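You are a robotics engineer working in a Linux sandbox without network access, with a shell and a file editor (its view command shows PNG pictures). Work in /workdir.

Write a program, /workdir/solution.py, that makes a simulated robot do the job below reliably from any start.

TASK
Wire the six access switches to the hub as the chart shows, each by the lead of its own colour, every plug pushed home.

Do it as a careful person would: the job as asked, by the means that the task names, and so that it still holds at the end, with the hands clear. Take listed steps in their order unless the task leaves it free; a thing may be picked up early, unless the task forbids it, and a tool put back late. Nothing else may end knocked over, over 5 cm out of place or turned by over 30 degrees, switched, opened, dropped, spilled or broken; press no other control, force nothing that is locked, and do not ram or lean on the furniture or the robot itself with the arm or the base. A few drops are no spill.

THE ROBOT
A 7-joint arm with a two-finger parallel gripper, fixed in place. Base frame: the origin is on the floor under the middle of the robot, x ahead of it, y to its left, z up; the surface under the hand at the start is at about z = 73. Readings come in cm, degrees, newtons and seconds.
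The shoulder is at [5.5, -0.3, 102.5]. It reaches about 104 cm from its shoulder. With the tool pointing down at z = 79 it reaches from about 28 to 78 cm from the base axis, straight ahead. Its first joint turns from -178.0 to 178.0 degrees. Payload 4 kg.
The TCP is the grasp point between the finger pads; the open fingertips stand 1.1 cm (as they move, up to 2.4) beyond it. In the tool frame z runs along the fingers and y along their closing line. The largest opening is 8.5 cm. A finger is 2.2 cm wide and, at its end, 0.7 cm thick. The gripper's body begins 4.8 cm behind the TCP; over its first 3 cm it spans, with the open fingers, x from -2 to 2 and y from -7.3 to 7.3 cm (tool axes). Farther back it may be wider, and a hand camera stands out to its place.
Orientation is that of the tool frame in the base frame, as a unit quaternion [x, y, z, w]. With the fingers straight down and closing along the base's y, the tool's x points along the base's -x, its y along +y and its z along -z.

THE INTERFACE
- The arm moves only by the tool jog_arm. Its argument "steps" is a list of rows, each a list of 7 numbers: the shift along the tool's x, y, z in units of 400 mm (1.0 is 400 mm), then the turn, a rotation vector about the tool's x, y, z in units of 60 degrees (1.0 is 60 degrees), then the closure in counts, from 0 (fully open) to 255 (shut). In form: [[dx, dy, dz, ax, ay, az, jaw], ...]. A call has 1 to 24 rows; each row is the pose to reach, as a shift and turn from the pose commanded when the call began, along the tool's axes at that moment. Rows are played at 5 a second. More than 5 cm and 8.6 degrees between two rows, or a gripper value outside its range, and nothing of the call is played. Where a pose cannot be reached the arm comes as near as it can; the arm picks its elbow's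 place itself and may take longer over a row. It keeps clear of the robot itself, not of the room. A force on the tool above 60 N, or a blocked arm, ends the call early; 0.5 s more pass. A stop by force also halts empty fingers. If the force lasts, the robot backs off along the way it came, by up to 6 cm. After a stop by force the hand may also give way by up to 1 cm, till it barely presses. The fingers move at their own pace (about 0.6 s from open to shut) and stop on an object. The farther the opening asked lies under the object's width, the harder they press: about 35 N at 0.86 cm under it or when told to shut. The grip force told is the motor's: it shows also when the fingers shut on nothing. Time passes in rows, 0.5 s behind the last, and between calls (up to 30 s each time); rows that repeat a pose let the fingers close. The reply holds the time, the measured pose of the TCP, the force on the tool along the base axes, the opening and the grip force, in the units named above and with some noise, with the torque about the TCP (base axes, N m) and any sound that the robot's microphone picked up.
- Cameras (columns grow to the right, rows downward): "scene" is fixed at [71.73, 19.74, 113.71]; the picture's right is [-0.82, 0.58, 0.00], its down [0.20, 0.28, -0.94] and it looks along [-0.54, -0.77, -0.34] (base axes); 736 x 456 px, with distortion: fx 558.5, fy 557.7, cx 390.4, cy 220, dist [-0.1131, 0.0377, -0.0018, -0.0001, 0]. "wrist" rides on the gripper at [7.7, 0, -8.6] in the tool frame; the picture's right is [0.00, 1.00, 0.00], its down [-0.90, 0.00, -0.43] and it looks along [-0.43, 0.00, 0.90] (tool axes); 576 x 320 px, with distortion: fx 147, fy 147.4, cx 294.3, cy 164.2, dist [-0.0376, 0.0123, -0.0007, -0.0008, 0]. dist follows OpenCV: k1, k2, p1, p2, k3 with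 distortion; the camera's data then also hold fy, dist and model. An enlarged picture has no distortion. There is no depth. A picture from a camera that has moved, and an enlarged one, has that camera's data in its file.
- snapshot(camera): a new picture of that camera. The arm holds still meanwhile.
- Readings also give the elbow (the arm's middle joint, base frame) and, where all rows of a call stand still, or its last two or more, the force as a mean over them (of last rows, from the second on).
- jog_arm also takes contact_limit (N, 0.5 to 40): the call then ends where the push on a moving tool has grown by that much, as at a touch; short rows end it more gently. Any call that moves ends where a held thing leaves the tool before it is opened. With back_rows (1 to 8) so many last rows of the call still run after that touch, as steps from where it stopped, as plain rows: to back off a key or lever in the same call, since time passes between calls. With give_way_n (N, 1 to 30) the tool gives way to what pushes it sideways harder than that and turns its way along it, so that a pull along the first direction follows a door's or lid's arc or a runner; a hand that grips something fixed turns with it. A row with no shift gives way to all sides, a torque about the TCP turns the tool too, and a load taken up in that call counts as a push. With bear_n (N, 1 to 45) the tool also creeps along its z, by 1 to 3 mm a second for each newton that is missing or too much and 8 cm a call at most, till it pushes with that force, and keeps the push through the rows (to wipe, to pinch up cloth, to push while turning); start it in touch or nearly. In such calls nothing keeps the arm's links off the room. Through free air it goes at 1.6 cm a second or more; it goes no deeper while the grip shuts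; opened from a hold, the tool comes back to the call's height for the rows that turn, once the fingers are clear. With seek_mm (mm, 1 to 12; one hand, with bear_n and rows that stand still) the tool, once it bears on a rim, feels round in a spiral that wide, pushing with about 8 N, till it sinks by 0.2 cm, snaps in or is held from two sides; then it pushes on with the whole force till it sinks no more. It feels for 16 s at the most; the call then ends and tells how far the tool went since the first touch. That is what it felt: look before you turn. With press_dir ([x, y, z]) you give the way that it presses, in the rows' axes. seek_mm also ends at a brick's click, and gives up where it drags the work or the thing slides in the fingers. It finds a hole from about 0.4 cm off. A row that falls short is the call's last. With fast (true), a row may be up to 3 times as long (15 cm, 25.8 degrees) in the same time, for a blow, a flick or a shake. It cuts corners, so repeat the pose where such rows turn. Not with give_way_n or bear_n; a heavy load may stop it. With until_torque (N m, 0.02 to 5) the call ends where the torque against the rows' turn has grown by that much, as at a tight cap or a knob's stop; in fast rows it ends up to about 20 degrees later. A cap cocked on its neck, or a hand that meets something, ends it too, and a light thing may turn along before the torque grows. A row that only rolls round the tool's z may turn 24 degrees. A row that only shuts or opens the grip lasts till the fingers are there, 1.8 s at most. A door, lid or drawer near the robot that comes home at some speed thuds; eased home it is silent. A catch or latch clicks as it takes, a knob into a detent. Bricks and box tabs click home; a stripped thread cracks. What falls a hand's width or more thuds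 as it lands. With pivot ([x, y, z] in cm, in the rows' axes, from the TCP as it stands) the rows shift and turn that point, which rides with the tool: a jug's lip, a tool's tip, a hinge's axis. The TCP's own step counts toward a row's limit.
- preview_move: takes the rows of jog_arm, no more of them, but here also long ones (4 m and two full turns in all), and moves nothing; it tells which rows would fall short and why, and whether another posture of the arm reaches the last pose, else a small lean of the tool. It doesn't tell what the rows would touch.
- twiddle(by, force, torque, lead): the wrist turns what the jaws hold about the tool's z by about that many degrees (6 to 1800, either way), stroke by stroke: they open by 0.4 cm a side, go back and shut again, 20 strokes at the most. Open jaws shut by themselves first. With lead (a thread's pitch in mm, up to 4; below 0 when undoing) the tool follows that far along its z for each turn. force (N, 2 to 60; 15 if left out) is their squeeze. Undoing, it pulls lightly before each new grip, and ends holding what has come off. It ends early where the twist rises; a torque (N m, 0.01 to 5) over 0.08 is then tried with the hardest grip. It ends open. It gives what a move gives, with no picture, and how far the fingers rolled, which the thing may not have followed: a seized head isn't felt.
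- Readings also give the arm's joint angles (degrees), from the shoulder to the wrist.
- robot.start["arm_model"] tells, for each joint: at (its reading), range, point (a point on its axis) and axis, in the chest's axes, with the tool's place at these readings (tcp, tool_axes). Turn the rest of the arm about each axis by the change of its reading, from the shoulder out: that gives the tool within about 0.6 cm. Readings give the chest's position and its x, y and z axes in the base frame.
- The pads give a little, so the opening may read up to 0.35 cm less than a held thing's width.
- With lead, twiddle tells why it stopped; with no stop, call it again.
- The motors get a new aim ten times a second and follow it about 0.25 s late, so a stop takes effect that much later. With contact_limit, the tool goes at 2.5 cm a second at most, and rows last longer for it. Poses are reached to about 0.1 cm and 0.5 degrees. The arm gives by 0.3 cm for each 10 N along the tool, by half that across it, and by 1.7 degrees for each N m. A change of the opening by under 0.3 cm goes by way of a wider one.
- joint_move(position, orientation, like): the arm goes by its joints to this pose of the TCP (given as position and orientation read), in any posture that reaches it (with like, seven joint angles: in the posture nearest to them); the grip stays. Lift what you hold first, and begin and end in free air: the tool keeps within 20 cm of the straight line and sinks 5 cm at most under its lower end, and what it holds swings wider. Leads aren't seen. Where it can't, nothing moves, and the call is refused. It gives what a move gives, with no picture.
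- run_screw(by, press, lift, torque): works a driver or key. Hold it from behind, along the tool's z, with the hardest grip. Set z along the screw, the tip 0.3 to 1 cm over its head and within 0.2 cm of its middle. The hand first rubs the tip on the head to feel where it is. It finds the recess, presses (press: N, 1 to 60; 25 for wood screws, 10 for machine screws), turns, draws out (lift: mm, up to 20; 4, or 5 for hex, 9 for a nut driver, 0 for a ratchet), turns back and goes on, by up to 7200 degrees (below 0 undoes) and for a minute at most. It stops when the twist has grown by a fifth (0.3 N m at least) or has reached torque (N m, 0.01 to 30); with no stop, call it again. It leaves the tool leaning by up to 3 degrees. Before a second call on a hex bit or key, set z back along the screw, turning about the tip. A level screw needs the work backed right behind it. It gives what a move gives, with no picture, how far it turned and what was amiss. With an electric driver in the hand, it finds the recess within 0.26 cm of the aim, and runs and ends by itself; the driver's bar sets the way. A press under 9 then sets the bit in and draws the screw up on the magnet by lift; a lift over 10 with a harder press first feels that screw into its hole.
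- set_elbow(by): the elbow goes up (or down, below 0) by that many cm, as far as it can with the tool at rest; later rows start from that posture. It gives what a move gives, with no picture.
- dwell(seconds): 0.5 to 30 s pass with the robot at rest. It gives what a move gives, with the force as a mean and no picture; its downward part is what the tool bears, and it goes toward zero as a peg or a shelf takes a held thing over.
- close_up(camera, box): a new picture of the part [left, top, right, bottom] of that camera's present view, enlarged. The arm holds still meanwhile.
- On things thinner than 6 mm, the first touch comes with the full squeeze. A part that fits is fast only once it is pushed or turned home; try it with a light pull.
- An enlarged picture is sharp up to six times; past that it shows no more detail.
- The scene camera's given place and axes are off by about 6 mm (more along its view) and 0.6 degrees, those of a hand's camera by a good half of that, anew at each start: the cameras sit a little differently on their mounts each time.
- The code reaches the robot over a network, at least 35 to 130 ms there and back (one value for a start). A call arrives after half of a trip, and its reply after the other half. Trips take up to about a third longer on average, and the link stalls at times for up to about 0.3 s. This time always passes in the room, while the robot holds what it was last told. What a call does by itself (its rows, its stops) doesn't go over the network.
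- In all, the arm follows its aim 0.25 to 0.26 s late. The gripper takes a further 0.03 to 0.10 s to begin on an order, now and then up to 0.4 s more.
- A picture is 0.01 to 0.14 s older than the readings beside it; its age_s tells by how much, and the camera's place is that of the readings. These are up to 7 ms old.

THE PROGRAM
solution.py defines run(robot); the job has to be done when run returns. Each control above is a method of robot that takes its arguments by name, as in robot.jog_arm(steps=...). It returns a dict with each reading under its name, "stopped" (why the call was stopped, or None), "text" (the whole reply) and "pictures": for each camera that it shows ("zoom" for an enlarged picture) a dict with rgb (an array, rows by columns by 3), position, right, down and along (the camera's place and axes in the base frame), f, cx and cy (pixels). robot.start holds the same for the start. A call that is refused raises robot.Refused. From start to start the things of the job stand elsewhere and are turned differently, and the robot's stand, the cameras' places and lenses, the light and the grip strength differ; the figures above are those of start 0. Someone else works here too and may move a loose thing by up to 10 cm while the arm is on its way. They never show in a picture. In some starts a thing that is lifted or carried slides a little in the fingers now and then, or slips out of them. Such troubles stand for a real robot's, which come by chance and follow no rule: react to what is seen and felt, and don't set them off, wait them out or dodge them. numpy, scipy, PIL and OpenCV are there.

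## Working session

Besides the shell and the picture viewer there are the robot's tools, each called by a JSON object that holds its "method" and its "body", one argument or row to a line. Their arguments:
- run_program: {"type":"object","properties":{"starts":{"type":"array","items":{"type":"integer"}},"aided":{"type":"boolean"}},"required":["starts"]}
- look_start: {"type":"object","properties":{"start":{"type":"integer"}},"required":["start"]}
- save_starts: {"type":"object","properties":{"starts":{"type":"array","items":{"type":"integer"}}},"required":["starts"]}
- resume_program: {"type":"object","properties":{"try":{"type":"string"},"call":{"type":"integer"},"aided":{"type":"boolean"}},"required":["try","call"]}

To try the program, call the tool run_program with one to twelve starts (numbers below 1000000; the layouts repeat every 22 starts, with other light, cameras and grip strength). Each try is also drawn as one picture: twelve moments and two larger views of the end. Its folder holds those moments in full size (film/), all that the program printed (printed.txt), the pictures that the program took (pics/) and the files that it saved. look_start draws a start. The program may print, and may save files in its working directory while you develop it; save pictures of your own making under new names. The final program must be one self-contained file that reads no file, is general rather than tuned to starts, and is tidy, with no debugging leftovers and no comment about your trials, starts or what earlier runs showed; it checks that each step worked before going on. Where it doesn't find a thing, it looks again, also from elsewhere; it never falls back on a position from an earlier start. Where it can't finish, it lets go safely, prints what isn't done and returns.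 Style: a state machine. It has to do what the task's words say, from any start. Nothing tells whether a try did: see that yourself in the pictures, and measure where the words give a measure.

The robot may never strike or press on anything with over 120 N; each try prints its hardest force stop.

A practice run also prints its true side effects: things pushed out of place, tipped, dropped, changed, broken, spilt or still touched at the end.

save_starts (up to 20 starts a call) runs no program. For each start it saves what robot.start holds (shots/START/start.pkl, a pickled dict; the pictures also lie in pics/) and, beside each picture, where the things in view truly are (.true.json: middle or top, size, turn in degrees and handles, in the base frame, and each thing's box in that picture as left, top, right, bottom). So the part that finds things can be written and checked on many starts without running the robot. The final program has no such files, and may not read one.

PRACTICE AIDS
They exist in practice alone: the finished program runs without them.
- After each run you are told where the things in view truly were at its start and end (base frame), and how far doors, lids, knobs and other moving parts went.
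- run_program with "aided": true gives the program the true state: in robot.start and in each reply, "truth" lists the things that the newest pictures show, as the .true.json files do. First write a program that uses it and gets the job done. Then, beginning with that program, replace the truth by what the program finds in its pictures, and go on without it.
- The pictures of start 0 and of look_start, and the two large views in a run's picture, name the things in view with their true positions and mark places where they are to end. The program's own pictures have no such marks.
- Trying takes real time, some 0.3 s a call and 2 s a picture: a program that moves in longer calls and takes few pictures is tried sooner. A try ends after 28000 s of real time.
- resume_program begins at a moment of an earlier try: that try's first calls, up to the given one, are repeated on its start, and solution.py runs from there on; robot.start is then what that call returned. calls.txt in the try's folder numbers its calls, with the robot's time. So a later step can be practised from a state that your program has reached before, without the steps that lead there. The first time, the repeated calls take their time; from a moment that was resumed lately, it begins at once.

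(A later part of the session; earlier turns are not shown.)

```bash
cd /workdir && cat src/e_leads.py; cat e7.py; cat res.py; cat mkres.py; cat pm.py; cat t37.py; cat t38.py
```

```text
# ---------------------------------------------------------------- the leads

def outline_table(sides, ends):
    """Outline points as columns: place along the plug, radius, angle round it, and the end (1, -1) they mark."""
    rows = [(ahead, radius, 90, 0) for places, radius in sides for ahead in places]
    rows += [(ahead, radius, arc, np.sign(ahead + 1)) for ahead, radius, arcs in ends for arc in arcs]
    return np.array([(a, r, sign * np.radians(arc), end) for a, r, arc, end in rows for sign in (-1, 1)]).T


LOOSE_OUTLINE = outline_table([(np.linspace(-0.25, -2.55, 7), 0.543)],
                              [(0.0, 0.5, (26, 38, 50)), (-BARREL_LENGTH, 0.5, (60, 66))])
HELD_OUTLINE = outline_table([((-0.12, -0.19, -0.26), 0.543), ((0.3, 0.55, 0.8, 1.05), 0.175), ((1.28,), 0.137),
                              ((-3.0,), 0.371), ((-3.25,), 0.335), ((-3.5,), 0.299)],
                             [(PIN_LENGTH, 0.04, (90,)), (0.0, 0.5, (5, 15, 26, 36, 46, 56)),
                              (-BARREL_LENGTH, 0.5, (60, 66)), (-BARREL_LENGTH - RELIEF_LENGTH, 0.265, (55, 65))])
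HELD_PARTS = np.split(np.arange(HELD_OUTLINE.shape[1]), [22, 24, 36, 40])


@dataclass
class Plug:
    """`face` is the middle of the barrel's front face; `way` points along the pin."""
    colour: int
    face: np.ndarray
    way: np.ndarray
    score: float = 0.0

    def at(self, ahead):
        return self.face + np.multiply.outer(ahead, self.way)

    @property
    def middle(self):
        return self.at(-BARREL_LENGTH / 2)

    @property
    def tail(self):
        return self.at(-BARREL_LENGTH - RELIEF_LENGTH)

    @property
    def pitch(self):
        return float(np.degrees(np.arcsin(np.clip(self.way[2], -1, 1))))

    def seen_from(self, pose):
        """This plug in the tool frame of a pose."""
        return Plug(self.colour, pose.to_tool(self.face), self.way @ pose.axes)

    def carried_to(self, pose):
        """This plug, given in the tool frame, with the hand at a pose."""
        return Plug(self.colour, pose.to_base(self.face), pose.axes @ self.way)


def chroma(rgb):
    """Pixels as complex numbers: the angle is the hue, the size the saturation."""
    return rgb @ np.exp(2j * np.pi * np.arange(3) / 3) / (rgb.max(-1) + 15.0)


def colourfulness(rgb, view, colour):
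    """How strongly each pixel has the hue that this colour has in a view, whatever its brightness."""
    turned = chroma(rgb) * np.exp(-1j * np.angle(chroma(view.rgb[view.labels == colour]).sum()))
    return np.maximum(turned.real - 1.5 * np.abs(turned.imag), 0)


def plug_likeness(views, colour, faces, ways):
    """For many guesses at once: how much of a plug's shape has the colour, less how much around it has."""
    inside = [(s, r) for s in (-0.2, -0.8, -1.35, -1.9, -2.5) for r in (-0.36, 0, 0.36)] + [(-3.1, 0), (-3.5, 0)] * 3
    outside = [(s, r) for s in (-0.3, -1.35, -2.4, -3.3) for r in (-0.78, 0.78)] + [(0.6, 0), (1.0, 0)] * 3
    ahead, aside = np.array(inside + outside).T
    weight = np.r_[np.full(len(inside), 1 / len(inside)), np.full(len(outside), -1 / len(outside))]
    total = 0
    for view in views:
        sides = unit(np.cross(ways, faces - view.place))
        points = faces[:, None] + ahead[:, None] * ways[:, None] + aside[:, None] * sides[:, None]
        total = total + (view.lookup(view.labels, points, -1) == colour) @ weight
    return total / len(views)


def plug_outline(plug, eye, held):
    """Points on a plug's outline as seen from `eye`, and the directions that lead out of it there."""
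    ahead, radius, arc, end = HELD_OUTLINE if held else LOOSE_OUTLINE
    side = unit(np.cross(plug.way, plug.face - eye))
    near = np.cross(plug.way, side)
    centres = plug.at(ahead)
    hidden = np.where(end * ((eye - centres) @ plug.way) > 0, -1, 1)
    points = centres + radius[:, None] * (np.outer(hidden * np.cos(arc), near) + np.outer(np.sin(arc), side))
    return points, np.outer(end, plug.way) + np.outer(np.sign(arc) * (end == 0), side)


def outline_edges(view, plug, search, held):
    """The edge near each outline point: pixels, their normals, and which were found."""
    points, normals = plug_outline(plug, view.place, held)
    pixels = view.project(points)
    across = unit(view.project(points + 0.05 * normals) - pixels)
    scale = view.scale(plug.face)
    steps = np.arange(-search * scale - 1, search * scale + 1.01, 0.5)
    places = (pixels[:, None] + steps[:, None] * across[:, None]).astype(np.float32)
    profile = cv2.remap(view.rgb, places[..., 0], places[..., 1], cv2.INTER_LINEAR).astype(np.float32)
    if held:
        drop = np.linalg.norm(np.diff(cv2.GaussianBlur(np.sqrt(profile + 4), (7, 1), 1.2), axis=1), axis=2) / 5
    else:
        drop = -np.diff(cv2.GaussianBlur(colourfulness(profile, view, plug.colour), (7, 1), 1.2), axis=1).clip(max=0)
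    peak = drop.argmax(1)
    weight = drop ** 2 * (np.abs(np.arange(drop.shape[1]) - peak[:, None]) <= 3)
    offset = weight @ (steps[1:] - 0.25) / (weight.sum(1) + 1e-12)
    found = (drop.max(1) > 0.02) & (peak > 0) & (peak < drop.shape[1] - 1) & view.sees(points, 3)
    return pixels + offset[:, None] * across, across, found


def fit_plug(views, plug, side, spread, searches, held=False):
    """Moves a plug till its outline lies on the edges in the views; its score is the share of the outline that fits.

    `spread` gives the likely errors: along the plug, across it and along `side`, then the tilts to those two.
    """
    axes = np.array([plug.way, np.cross(side, plug.way), side])

    def moved(x):
        way = unit(plug.way + x[3:] @ axes[1:])
        return Plug(plug.colour, plug.middle + x[:3] @ axes + way * BARREL_LENGTH / 2, way)

    def misses(x):
        now = moved(x)
        return np.array([((view.project(plug_outline(now, view.place, held)[0]) - pixels) * across).sum(1) * found
                         for view, (pixels, across, found) in zip(views, edges)])

    x = np.zeros(5)
    for search in searches:
        edges = [outline_edges(view, moved(x), search, held) for view in views]
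        x = least_squares(lambda x: np.r_[misses(x).ravel(), x / spread], x, loss="cauchy", f_scale=0.8,
                          x_scale=spread, ftol=1e-3).x
    allowed = max(1.2, (0.02 if held else 0.04) * max(view.scale(plug.face) for view in views))
    fits = (np.abs(misses(x)) < allowed) & np.array([found for _, _, found in edges])
    result = moved(x)
    result.score = np.mean([fits[:, part].mean() for part in HELD_PARTS]) if held else fits.mean()
    return result


def fit_loose_plug(views, plug):
    side = unit(np.cross(plug.way, UP + 0.01))
    return fit_plug(views, plug, side, np.array([1.0, 1.0, 1.0, 0.5, 0.5]), (0.35, 0.2, 0.15))


def fit_held_plug(view, plug, side, steady):
    """The plug between the fingers, which close along `side`, or None.  It may have slid or turned since it was taken.

    The camera tells a turn less well than a slide, so for a `steady` plug a turn has to fit much better to be believed.
    """
    def doubt(other):
        return 0.08 * np.linalg.norm(other.at(-2.1) - plug.at(-2.1)) \
            + (0.05 if steady else 0.01) * angle_between(other.way, plug.way) ** 0.5

    spread, guesses = np.array([0.4, 0.06, 0.1, 0.02, 0.015]), []
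    for slide, swing, aside in product(np.arange(-4, 5) * 0.3, np.arange(-3, 4) * 8, (0, 0.12, -0.12)):
        way = turn(side, swing) @ plug.way
        guesses.append(Plug(plug.colour, plug.at(-2.1) + (2.1 + slide) * way + aside * side, way))
    best, merit = None, 0.5
    for guess in sorted(guesses, key=doubt):
        if merit > 0.96 - doubt(guess):
            break
        found = fit_plug([view], guess, side, spread, (0.2, 0.1, 0.06, 0.05), held=True)
        if found.score - doubt(found) > merit:
            best, merit = found, found.score - doubt(found)
    return best


def socket_is_bare(views, socket):
    """Whether one of these views shows nothing coloured where a plug would stand in this socket."""
    spine = box_around(socket + np.outer(np.arange(1.2, 3.3, 0.2), UP), 0.25).reshape(8, -1, 3)
    return any(np.mean((view.lookup(view.labels, spine, 0) < 0).all(0)) > 0.6 for view in views)


def standing_gap(view, socket, colour):
    """How far a plug stands out of its socket, by the rims of its barrel; None if the view doesn't show its foot."""
    gaps = np.arange(-0.12, PIN_LENGTH, 0.02)
    toward = heading(view.place - socket)
    rims = socket + np.array([0.54 * level(toward + arc) for arc in range(-50, 51, 10)]) + gaps[:, None, None] * UP
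    shades = cv2.GaussianBlur(np.sqrt(view.rgb.astype(np.float32) + 4), (0, 0), 0.8)

    def edge(height):
        step = view.sample(rims + (height + 0.05) * UP, shades) - view.sample(rims + (height - 0.05) * UP, shades)
        return np.median(np.linalg.norm(step, axis=2), axis=1)

    def share(height, labels):
        return np.isin(view.lookup(view.labels, rims + height * UP, -1), labels).mean(1)

    shown = np.min([*(share(height, (-1, colour)) for height in (-0.25, -0.1)),
                    *(share(height, colour) for height in (0.1, 0.4)),
                    *(1 - share(height, -1) for height in (0.9, 1.5, 2.4))], 0) > 0.7
    foot, shoulder = edge(0) * shown, np.max([edge(BARREL_LENGTH + play) for play in (-0.1, -0.05, 0)], 0)
    best = (np.sqrt(foot) * np.clip(shoulder, 0.2, 0.5)).argmax()
    return gaps[best] if best > 0 and foot[best] > 1.2 else None


def settled(plug, table_z, doubt):
    """The plug flat on the table if it is within `doubt` of that, else no steeper than its height allows."""
    rise = plug.middle[2] - table_z - BARREL_RADIUS
    rise *= rise > doubt
    slope = np.clip(plug.way[2], *np.array([-2, 2]) * rise / BARREL_LENGTH)
    way = np.sqrt(1 - slope ** 2) * level(heading(plug.way)) + slope * UP
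    return Plug(plug.colour, np.r_[plug.middle[:2], table_z + BARREL_RADIUS + rise] + way * BARREL_LENGTH / 2, way)


class Leads:
    """The leads in three views from above: for each its points, its middle line, its plugs and what lies on it."""

    def __init__(self, views, bench, chart):
        self.views, self.bench = views, bench
        for view in views:
            self.blank_fixed_colours(view, bench, chart)
        self.points, self.plugs = [], []
        for colour in range(len(COLOURS)):
            points, girth = self.carve(colour)
            keep = (chart.clearance(points) > 0.7) | (points[:, 2] < bench.table_z + 1.3)
            self.points.append(thinned(points[keep], 0.25))
            self.plugs.append(self.find_plugs(colour, points[keep], girth[keep]))
        self.lines = [whole_line(points) for points in self.points]
        hidden = [hidden_stretches(points, line) for points, line in zip(self.points, self.lines)]
        self.covered_by = [{other for other, points in enumerate(self.points) if other != colour and len(stretch)
                            and cKDTree(points).query(stretch)[0].min() < 0.45} for colour, stretch in enumerate(hidden)]
        self.points = [np.vstack(both) for both in zip(self.points, hidden)]

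    @staticmethod
    def blank_fixed_colours(view, bench, chart):
        """Takes the caps, their socket rings and the chart's discs out of a view's colour labels."""
        circle = np.array([level(yaw) for yaw in range(0, 360, 20)])
        for colour in range(len(COLOURS)):
            cap = bench.caps[colour] + (CAP_RADIUS + 0.15) * circle
            shapes = [np.vstack([cap, cap - 1.1 * UP]), bench.sockets[6 + colour] + (RING_OUTER + 0.15) * circle]
            shapes += [middle + 2.1 * circle[:, :2] @ [chart.across, chart.upward] for middle, _ in chart.marks()]
            blank = np.zeros(view.labels.shape, np.uint8)
            for shape in shapes:
                if view.sees(shape).any():
                    cv2.fillConvexPoly(blank, cv2.convexHull(np.rint(view.project(shape)).astype(np.int32)), 1)
            view.labels[(blank > 0) & (view.labels == colour)] = -1

    def carve(self, colour):
        """Points that have the colour in all views, and the least half-width in cm that it has there."""
        masks = [(view.labels == colour).astype(np.uint8) for view in self.views]
        first = self.views[0]
        rays = first.rays(np.argwhere(masks[0])[:, ::-1])
        rays = rays[rays[:, 2] < -0.3]
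        ground = self.bench.local(first.place + rays * (self.bench.table_z - first.place[2]) / rays[:, 2:])
        rays = rays[(np.abs(ground[:, 0]) < 75) & (ground[:, 1] > -25) & (ground[:, 1] < 50)]
        heights = self.bench.table_z + np.r_[np.arange(0.1, 4, 0.15), np.arange(4, 20, 0.25)]
        points = (first.place + rays[:, None] * ((heights - first.place[2]) / rays[:, 2:])[..., None]).reshape(-1, 3)
        for view, mask in zip(self.views[1:], masks[1:]):
            points = points[view.lookup(mask, points, 0) > 0]
        girth = np.full(len(points), np.inf)
        for view, mask in zip(self.views, masks):
            depth = cv2.distanceTransform(cv2.morphologyEx(mask, cv2.MORPH_CLOSE, disc(2)), cv2.DIST_L2, 5) - 0.5
            girth = np.minimum(girth, view.lookup(depth, points, 0) / view.scale(points))
        return points, girth

    def find_plugs(self, colour, points, girth):
        ways = np.array([np.cos(pitch) * level(yaw) + np.sin(pitch) * UP for yaw in range(0, 360, 10)
                         for pitch in np.radians([-85, -60, -40, -20, 0, 20, 40])])
        ahead = BARREL_LENGTH / 2 + np.arange(-1.0, 1.01, 0.25)
        plugs = []
        for _ in range(5):
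            if not len(points) or girth.max() < 0.27:
                break
            near = np.linalg.norm(points - points[girth.argmax()], axis=1)
            core = (near < 1.5) & (girth > 0.75 * girth.max())
            middle = points[core].mean(0)
            faces = (middle + ahead[:, None, None] * ways).reshape(-1, 3)
            guesses = np.tile(ways, (len(ahead), 1))
            likeness = plug_likeness(self.views, colour, faces, guesses)
            best = likeness.argmax()
            used = near < 1.5
            if likeness[best] > 0.45:
                plug = fit_loose_plug(self.views, Plug(colour, faces[best], guesses[best]))
                likeness = plug_likeness(self.views, colour, plug.face[None], plug.way[None])[0]
                plug.score = min(likeness, plug.score + 0.15)
                if plug.score > 0.55 and all(np.linalg.norm(plug.middle - p.middle) > 1.0 for p in plugs):
                    plugs.append(plug)
                    used |= distance_to_segment(points, plug.face, plug.tail) < 1.1
            points, girth = points[~used], girth[~used]
        return sorted(plugs, key=lambda plug: -plug.score)[:2]


def trace_cable(points, start):
    """The middle line of a cable's points, in steps of about 1 cm, from `start` to the far end."""
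    nodes = thinned(points, 0.6)
    if len(nodes) < 5:
        return np.empty((0, 3))
    gaps = np.linalg.norm(nodes[:, None] - nodes, axis=2)
    lengths, before = dijkstra(np.where(gaps < 5, gaps + 2 * np.maximum(gaps - 1.2, 0), 0), return_predecessors=True,
                               indices=np.linalg.norm(nodes - start, axis=1).argmin())
    node, path = np.where(np.isfinite(lengths), lengths, -1).argmax(), []
    while node >= 0:
        middle = points[np.linalg.norm((points - nodes[node]) * [1, 1, 0.6], axis=1) < 0.8].mean(0)
        if not path or np.linalg.norm(middle - path[-1]) > 0.8:
            path.append(middle)
        node = before[node]
    return np.array(path[::-1])


def whole_line(points):
    """The middle line of a cable from end to end."""
    line = trace_cable(points, np.median(points, 0)) if len(points) else points
    return trace_cable(points, line[-1]) if len(line) else line


def hidden_stretches(points, line):
    """Points that join a cable's points where something hides it."""
    if len(line) < 2:
        return np.empty((0, 3))
    line = np.vstack([np.linspace(a, b, int(np.linalg.norm(b - a) / 0.15) + 2) for a, b in zip(line, line[1:])])
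    return line[cKDTree(points).query(line)[0] > 0.3]


def cables_near(views, place, table_z):
    """For each colour the points round a place that have it in all these views."""
    span = np.arange(-4.5, 4.5, 0.15)
    grid = np.stack(np.meshgrid(place[0] + span, place[1] + span, np.arange(table_z + 0.1, place[2] + 1.2, 0.15)), -1)
    labels = np.array([view.lookup(view.labels, grid, -1) for view in views])
    return [grid[(labels == colour).all(0)] for colour in range(len(COLOURS))]


def thinned(points, cell):
    """One point, the mean, for each cube of that size."""
    if not len(points):
        return points
    _, group, counts = np.unique(np.floor(points / cell), axis=0, return_inverse=True, return_counts=True)
    return np.stack([np.bincount(group.ravel(), points[:, k]) for k in range(3)], 1) / counts[:, None]


def distance_to_segment(points, a, b):
    share = np.clip((points - a) @ (b - a) / ((b - a) @ (b - a)), 0, 1)
    return np.linalg.norm(points - a - np.multiply.outer(share, b - a), axis=-1)
def run(robot):
    job = resumed(robot)
    job.rank = lambda colour: 0 if colour == 2 else 50
    choose = job.choose
    def limited():
        state = choose()
        return state if state is State.FREE else State.DONE
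    job.choose = limited
    job.run(State.SURVEY)

class Proxy:
    def __init__(self, robot):
        self._robot = robot
        a, b = robot.snapshot(camera="scene"), robot.snapshot(camera="wrist")
        self.start = {"chest position": [0, 0, 102.48], **robot.start, **b, "pictures": {**a["pictures"], **b["pictures"]}, "arm_model": {"point": [[6.0]]}}
    def __getattr__(self, name): return getattr(self._robot, name)
def resumed(robot):
    job = Job(Proxy(robot))
    job.arm.mount = np.array([0.2603101950590847, 0.14110330381754646, -0.9219614972604139, 0.0036075851856306337, 0.0029844456364203076, -0.004251467681450062])
    job.bench = Bench([[15.310765237709102, -41.455589054674505, 75.6035410420697], [12.907128787380437, -43.86027860109238, 75.6035410420697], [10.50349233705177, -46.26496814751026, 75.6035410420697], [8.099855886723104, -48.66965769392813, 75.6035410420697], [5.696219436394436, -51.07434724034601, 75.6035410420697], [3.2925829860657707, -53.479036786763885, 75.6035410420697], [32.963631572380535, -27.322718101274592, 75.00930728819297], [-5.550543660025162, -65.84393145372202, 75.00930728819297], [27.664100001323092, -32.62496547175079, 75.00930728819297], [22.364304270603963, -37.92717063881399, 75.00930728819297], [-0.24627731483857468, -60.54215439289932, 75.00930728819297], [-10.851677699116197, -71.14353338946691, 75.00930728819297]])
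    job.chart = Chart([35.74247683186194, -64.64284458483286, 74.0296494297942], -142.05782973714676); job.chart.wiring = {0:1,2:3,3:0,4:2,1:5,5:4}
    job.room = Room(job.bench, job.chart, set(), [np.zeros((1, 3))] * 6)
    log("sockets", job.bench.sockets.tolist()); log("mount", job.arm.mount.tolist()); log("chart", [35.74247683186194, -64.64284458483286, 74.0296494297942, -142.05782973714676])
    return job
"""mkres.py RUN -> res.py: resumed(robot) gives a Job with that run's bench, chart and mount"""
from dev import *
run=sys.argv[1]; c=printed(run,'chart')
open('/workdir/res.py','w').write(f'''
class Proxy:
    def __init__(self, robot):
        self._robot = robot
        a, b = robot.snapshot(camera="scene"), robot.snapshot(camera="wrist")
        self.start = {{"chest position": [0, 0, 102.48], **robot.start, **b, "pictures": {{**a["pictures"], **b["pictures"]}}, "arm_model": {{"point": [[{pickle.load(open('/workdir/shots/%d/start.pkl'%(int(run.split('start')[1])%22),'rb'))['arm_model']['point'][0][0]}]]}}}}
    def __getattr__(self, name): return getattr(self._robot, name)
def resumed(robot):
    job = Job(Proxy(robot))
    job.arm.mount = np.array({printed(run,'mount').tolist()})
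    job.bench = Bench({printed(run,'sockets').tolist()})
    job.chart = Chart({c[:3].tolist()}, {c[3]}); job.chart.wiring = {{0:1,2:3,3:0,4:2,1:5,5:4}}
    job.room = Room(job.bench, job.chart, set(), [np.zeros((1, 3))] * 6)
    log("sockets", job.bench.sockets.tolist()); log("mount", job.arm.mount.tolist()); log("chart", {c.tolist()})
    return job
''')
import cv2,glob,sys,numpy as np,os
fs=sorted(glob.glob(f'/workdir/runs/{sys.argv[1]}/p_*.png')); cols=int(sys.argv[2]) if len(sys.argv)>2 else 3
ims=[]
for f in fs:
    m=cv2.imread(f); w=1560//cols; m=cv2.resize(m,(w,w*m.shape[0]//m.shape[1]),interpolation=cv2.INTER_AREA); cv2.putText(m,os.path.basename(f)[2:-4],(3,16),0,0.6,(0,255,255),2); ims.append(m)
h=max(m.shape[0] for m in ims); ims=[np.pad(m,((0,h-m.shape[0]),(0,0),(0,0))) for m in ims]
while len(ims)%cols: ims.append(ims[0]*0)
cv2.imwrite('/workdir/v/a.png',np.vstack([np.hstack(ims[i:i+cols]) for i in range(0,len(ims),cols)]))
from dev import *
import sys
for spec in sys.argv[1:]:
    run,n=spec.split(':'); arm,b,ch,vs,home=state(run,int(n))
    L=Leads(vs,b,ch)
    print(spec,'shoulder',((arm.shoulder-ch.foot)@np.array([ch.across,ch.forward]).T).round(1))
    for c in range(6):
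        p=L.points[c]; q=np.c_[(p-ch.foot)@ch.across,(p-ch.foot)@ch.forward,p[:,2]-b.table_z]
        if (q[:,1]<0.3).sum():
            print(' ',COLOURS[c],(q[:,1]<0.3).sum(), 'plugs',[((pl.tail-ch.foot)@np.array([ch.across,ch.forward]).T).round(1) for pl in L.plugs[c]])
            for a in np.arange(10,33,1.):
                m=np.abs(q[:,0]-a)<0.5
                if m.any(): print('    ',a,m.sum(),q[m,1:].mean(0).round(2),q[m,1:].min(0).round(2),q[m,1:].max(0).round(2))
from dev import *
import sys
for spec in sys.argv[1:]:
    run,n=spec.split(':'); arm,b,ch,vs,home=state(run,int(n))
    L=Leads(vs,b,ch); room=Room(b,ch,set(home),L.points)
    plug=settled(max(L.plugs[2],key=lambda p:p.middle@ch.across),b.table_z,0.3)
    t=time.time(); print(spec,sorted(home),ch.catches(L.points[2]),plug.middle[2]-b.table_z); g=plan_freeing(arm,room,plug); print(time.time()-t, g and len(winding_path(arm,room,g)[0]))
```

```bash
cd /workdir && ls runs | tail -30; ls runs/031* runs/023_start24 | head -80; cat dev.py; cat sv.py; python3 t37.py 023_start24:1 024_start18:1
```

```text
016_start5
016_start7
017_start27
017_start33
017_start37
022_start100
022_start106
022_start136
022_start143
022_start149
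022_start159
022_start16
022_start168
022_start173
022_start3
022_start37
022_start8
023_start128
023_start20
023_start24
023_start9
024_start18
025_start18
026_start18
027_start18
028_start18
029_start18
030_start18
031_start24
032_start24
runs/023_start24:
calls.txt
f01_released.png
f03_laid.png
f04_released.png
f05_released.png
f06_laid.png
f07_released.png
f08_released.png
f09_laid.png
f10_released.png
f11_released.png
f12_released.png
f13_released.png
f14_released.png
f15_laid.png
f16_laid.png
f17_laid.png
f18_released.png
film
film.png
log.txt
pics
printed.txt
solution.py
survey01.pkl
survey02.pkl
survey03.pkl
survey04.pkl
survey05.pkl
survey06.pkl
survey07.pkl
survey08.pkl
survey09.pkl
survey10.pkl
survey11.pkl
survey12.pkl
survey13.pkl
survey14.pkl
survey15.pkl
survey16.pkl
survey17.pkl
survey18.pkl

runs/031_start24:
calls.txt
film
film.png
log.txt
p_100.png
p_104.png
p_107.png
p_110.png
p_113.png
p_116.png
p_119.png
p_122.png
p_125.png
p_128.png
p_131.png
p_132.png
p_1u09.png
p_1u19.png
p_1u29.png
p_1z.png
pics
printed.txt
solution.py
survey01.pkl
survey02.pkl
import json,glob,re,pickle,time,os,sys
for f in sorted(glob.glob('/workdir/src/[a-w]_*.py')): exec(compile(open(f).read(),f,'exec'))
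def log(*a):
    if a[0]!="softness": print(*a)
np.set_printoptions(precision=3,suppress=True,linewidth=200)
def load(f,mount=None):
    d=json.load(open(f[:-4]+'.json')); d['rgb']=cv2.imread(f)[:,:,::-1].copy(); v=View(d,mount); v.name=os.path.basename(f); return v
def pics(run,mount=None): return [load(f,mount) for f in sorted(glob.glob(f'/workdir/runs/{run}/pics/*.png'),key=lambda f:int(os.path.basename(f).split('_')[0]))]
def printed(run,key):
    for l in open(f'/workdir/runs/{run}/log.txt'):
        if l.startswith(key+' '): return np.array(eval(l[len(key)+1:]))
def save(im,n='a'): cv2.imwrite(f'/workdir/v/{n}.png',np.ascontiguousarray(im[:,:,::-1]))
def state(run,n):
    mount=printed(run,'mount'); b=Bench(printed(run,'sockets')); c=printed(run,'chart'); ch=Chart(c[:3],c[3]); ch.wiring={0:1,2:3,3:0,4:2,1:5,5:4}
    d=pickle.load(open(f'/workdir/runs/{run}/survey{n:02d}.pkl','rb'))
    vs=[View({**p,'rgb':cv2.imdecode(p['jpg'],1)[:,:,::-1].copy()},mount) for p in d['views']]
    s=int(run.split('start')[1]); st=pickle.load(open(f'/workdir/shots/{s%22}/start.pkl','rb'))
    class R: start=st
    return Arm(R),b,ch,vs,d['home']
from dev import *
# sv.py run view n1 n2 ...  : flattened survey views
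run=sys.argv[1]; k=int(sys.argv[2]); ims=[]
for n in sys.argv[3:]:
    arm,b,ch,vs,home=state(run,int(n))
    sh=Sheet(b.point(0,0,0.5),b.across,-b.away,(-44,44),(-32,13),0.115)
    im=vs[k].sample(sh.grid()); cv2.putText(im,n,(4,16),0,.6,(255,255,0),2); ims.append(im)
if len(ims)%2: ims.append(ims[0]*0)
save(np.vstack([np.hstack(ims[i:i+2]) for i in range(0,len(ims),2)]))
023_start24:1 shoulder [-16.3  69.3]
  yellow 914 plugs [array([-12.3,   6.2]), array([28.4, -1.8])]
     10.0 30 [2.54 0.45] [2.26 0.1 ] [2.74 1.  ]
     11.0 39 [2.35 0.46] [2.01 0.1 ] [2.64 1.  ]
     12.0 47 [3.77 0.5 ] [1.81 0.1 ] [17.49  1.02]
     13.0 8 [1.97 0.63] [1.78 0.5 ] [2.23 1.  ]
     14.0 13 [9.73 0.47] [1.56 0.25] [16.76  0.55]
     15.0 38 [3.7 0.5] [0.91 0.1 ] [16.43  1.04]
     16.0 40 [1.05 0.52] [0.75 0.1 ] [1.36 1.  ]
     17.0 40 [0.77 0.52] [0.49 0.1 ] [0.99 1.  ]
     18.0 45 [0.52 0.51] [0.16 0.1 ] [0.8 1. ]
     19.0 48 [0.11 0.52] [-0.22  0.1 ] [0.52 1.15]
     20.0 8 [-0.16  0.46] [-0.24  0.1 ] [-0.06  0.6 ]
     21.0 11 [-0.49  0.68] [-0.75  0.35] [-0.28  1.03]
     22.0 42 [-0.67  0.56] [-0.96  0.1 ] [-0.39  1.15]
     23.0 35 [-0.77  0.47] [-1.06  0.1 ] [-0.46  1.15]
     24.0 31 [-0.85  0.48] [-1.14  0.1 ] [-0.66  1.1 ]
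     25.0 44 [-1.04  0.53] [-1.35  0.1 ] [-0.73  1.08]
     26.0 42 [-1.32  0.58] [-1.62  0.1 ] [-1.   1.1]
     27.0 49 [-1.58  0.62] [-1.93  0.1 ] [-1.34  1.3 ]
     28.0 60 [-1.7   0.86] [-2.13  0.1 ] [-1.25  2.09]
     29.0 143 [-1.81  1.14] [-2.63  0.1 ] [-1.18  2.8 ]
     30.0 177 [-2.03  1.1 ] [-2.86  0.1 ] [-1.3  2.8]
     31.0 157 [-2.31  0.96] [-3.03  0.1 ] [-1.61  2.5 ]
     32.0 70 [-2.57  0.62] [-3.21  0.1 ] [-1.99  1.38]
024_start18:1 shoulder [-16.7  60.3]
  yellow 652 plugs [array([24.1, -2.1]), array([-16.5,   5.4])]
     10.0 30 [1.75 0.45] [1.36 0.14] [2.03 0.85]
     11.0 32 [1.35 0.44] [1.   0.15] [1.7  0.85]
     12.0 30 [0.98 0.47] [0.67 0.16] [1.26 0.92]
     13.0 34 [0.64 0.42] [0.34 0.1 ] [0.92 0.88]
     14.0 34 [0.3  0.48] [-0.02  0.16] [0.57 0.92]
     15.0 20 [-0.   0.4] [-0.24  0.1 ] [0.19 0.85]
     22.0 17 [-1.91  1.1 ] [-2.27  0.55] [-1.68  1.6 ]
     23.0 55 [-2.02  0.89] [-2.44  0.17] [-1.38  2.05]
     24.0 109 [-1.76  1.24] [-2.46  0.16] [-1.    2.65]
     25.0 156 [-1.78  1.1 ] [-2.57  0.15] [-0.98  2.65]
     26.0 144 [-1.79  0.98] [-2.67  0.1 ] [-1.1   2.35]
     27.0 110 [-1.89  0.75] [-2.64  0.1 ] [-1.26  1.66]
     28.0 23 [-2.01  0.44] [-2.53  0.1 ] [-1.57  0.92]
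```

```bash
cd /workdir && python3 pm.py 031_start24 4 || ls runs | grep 031
```

```text
(no output)
```

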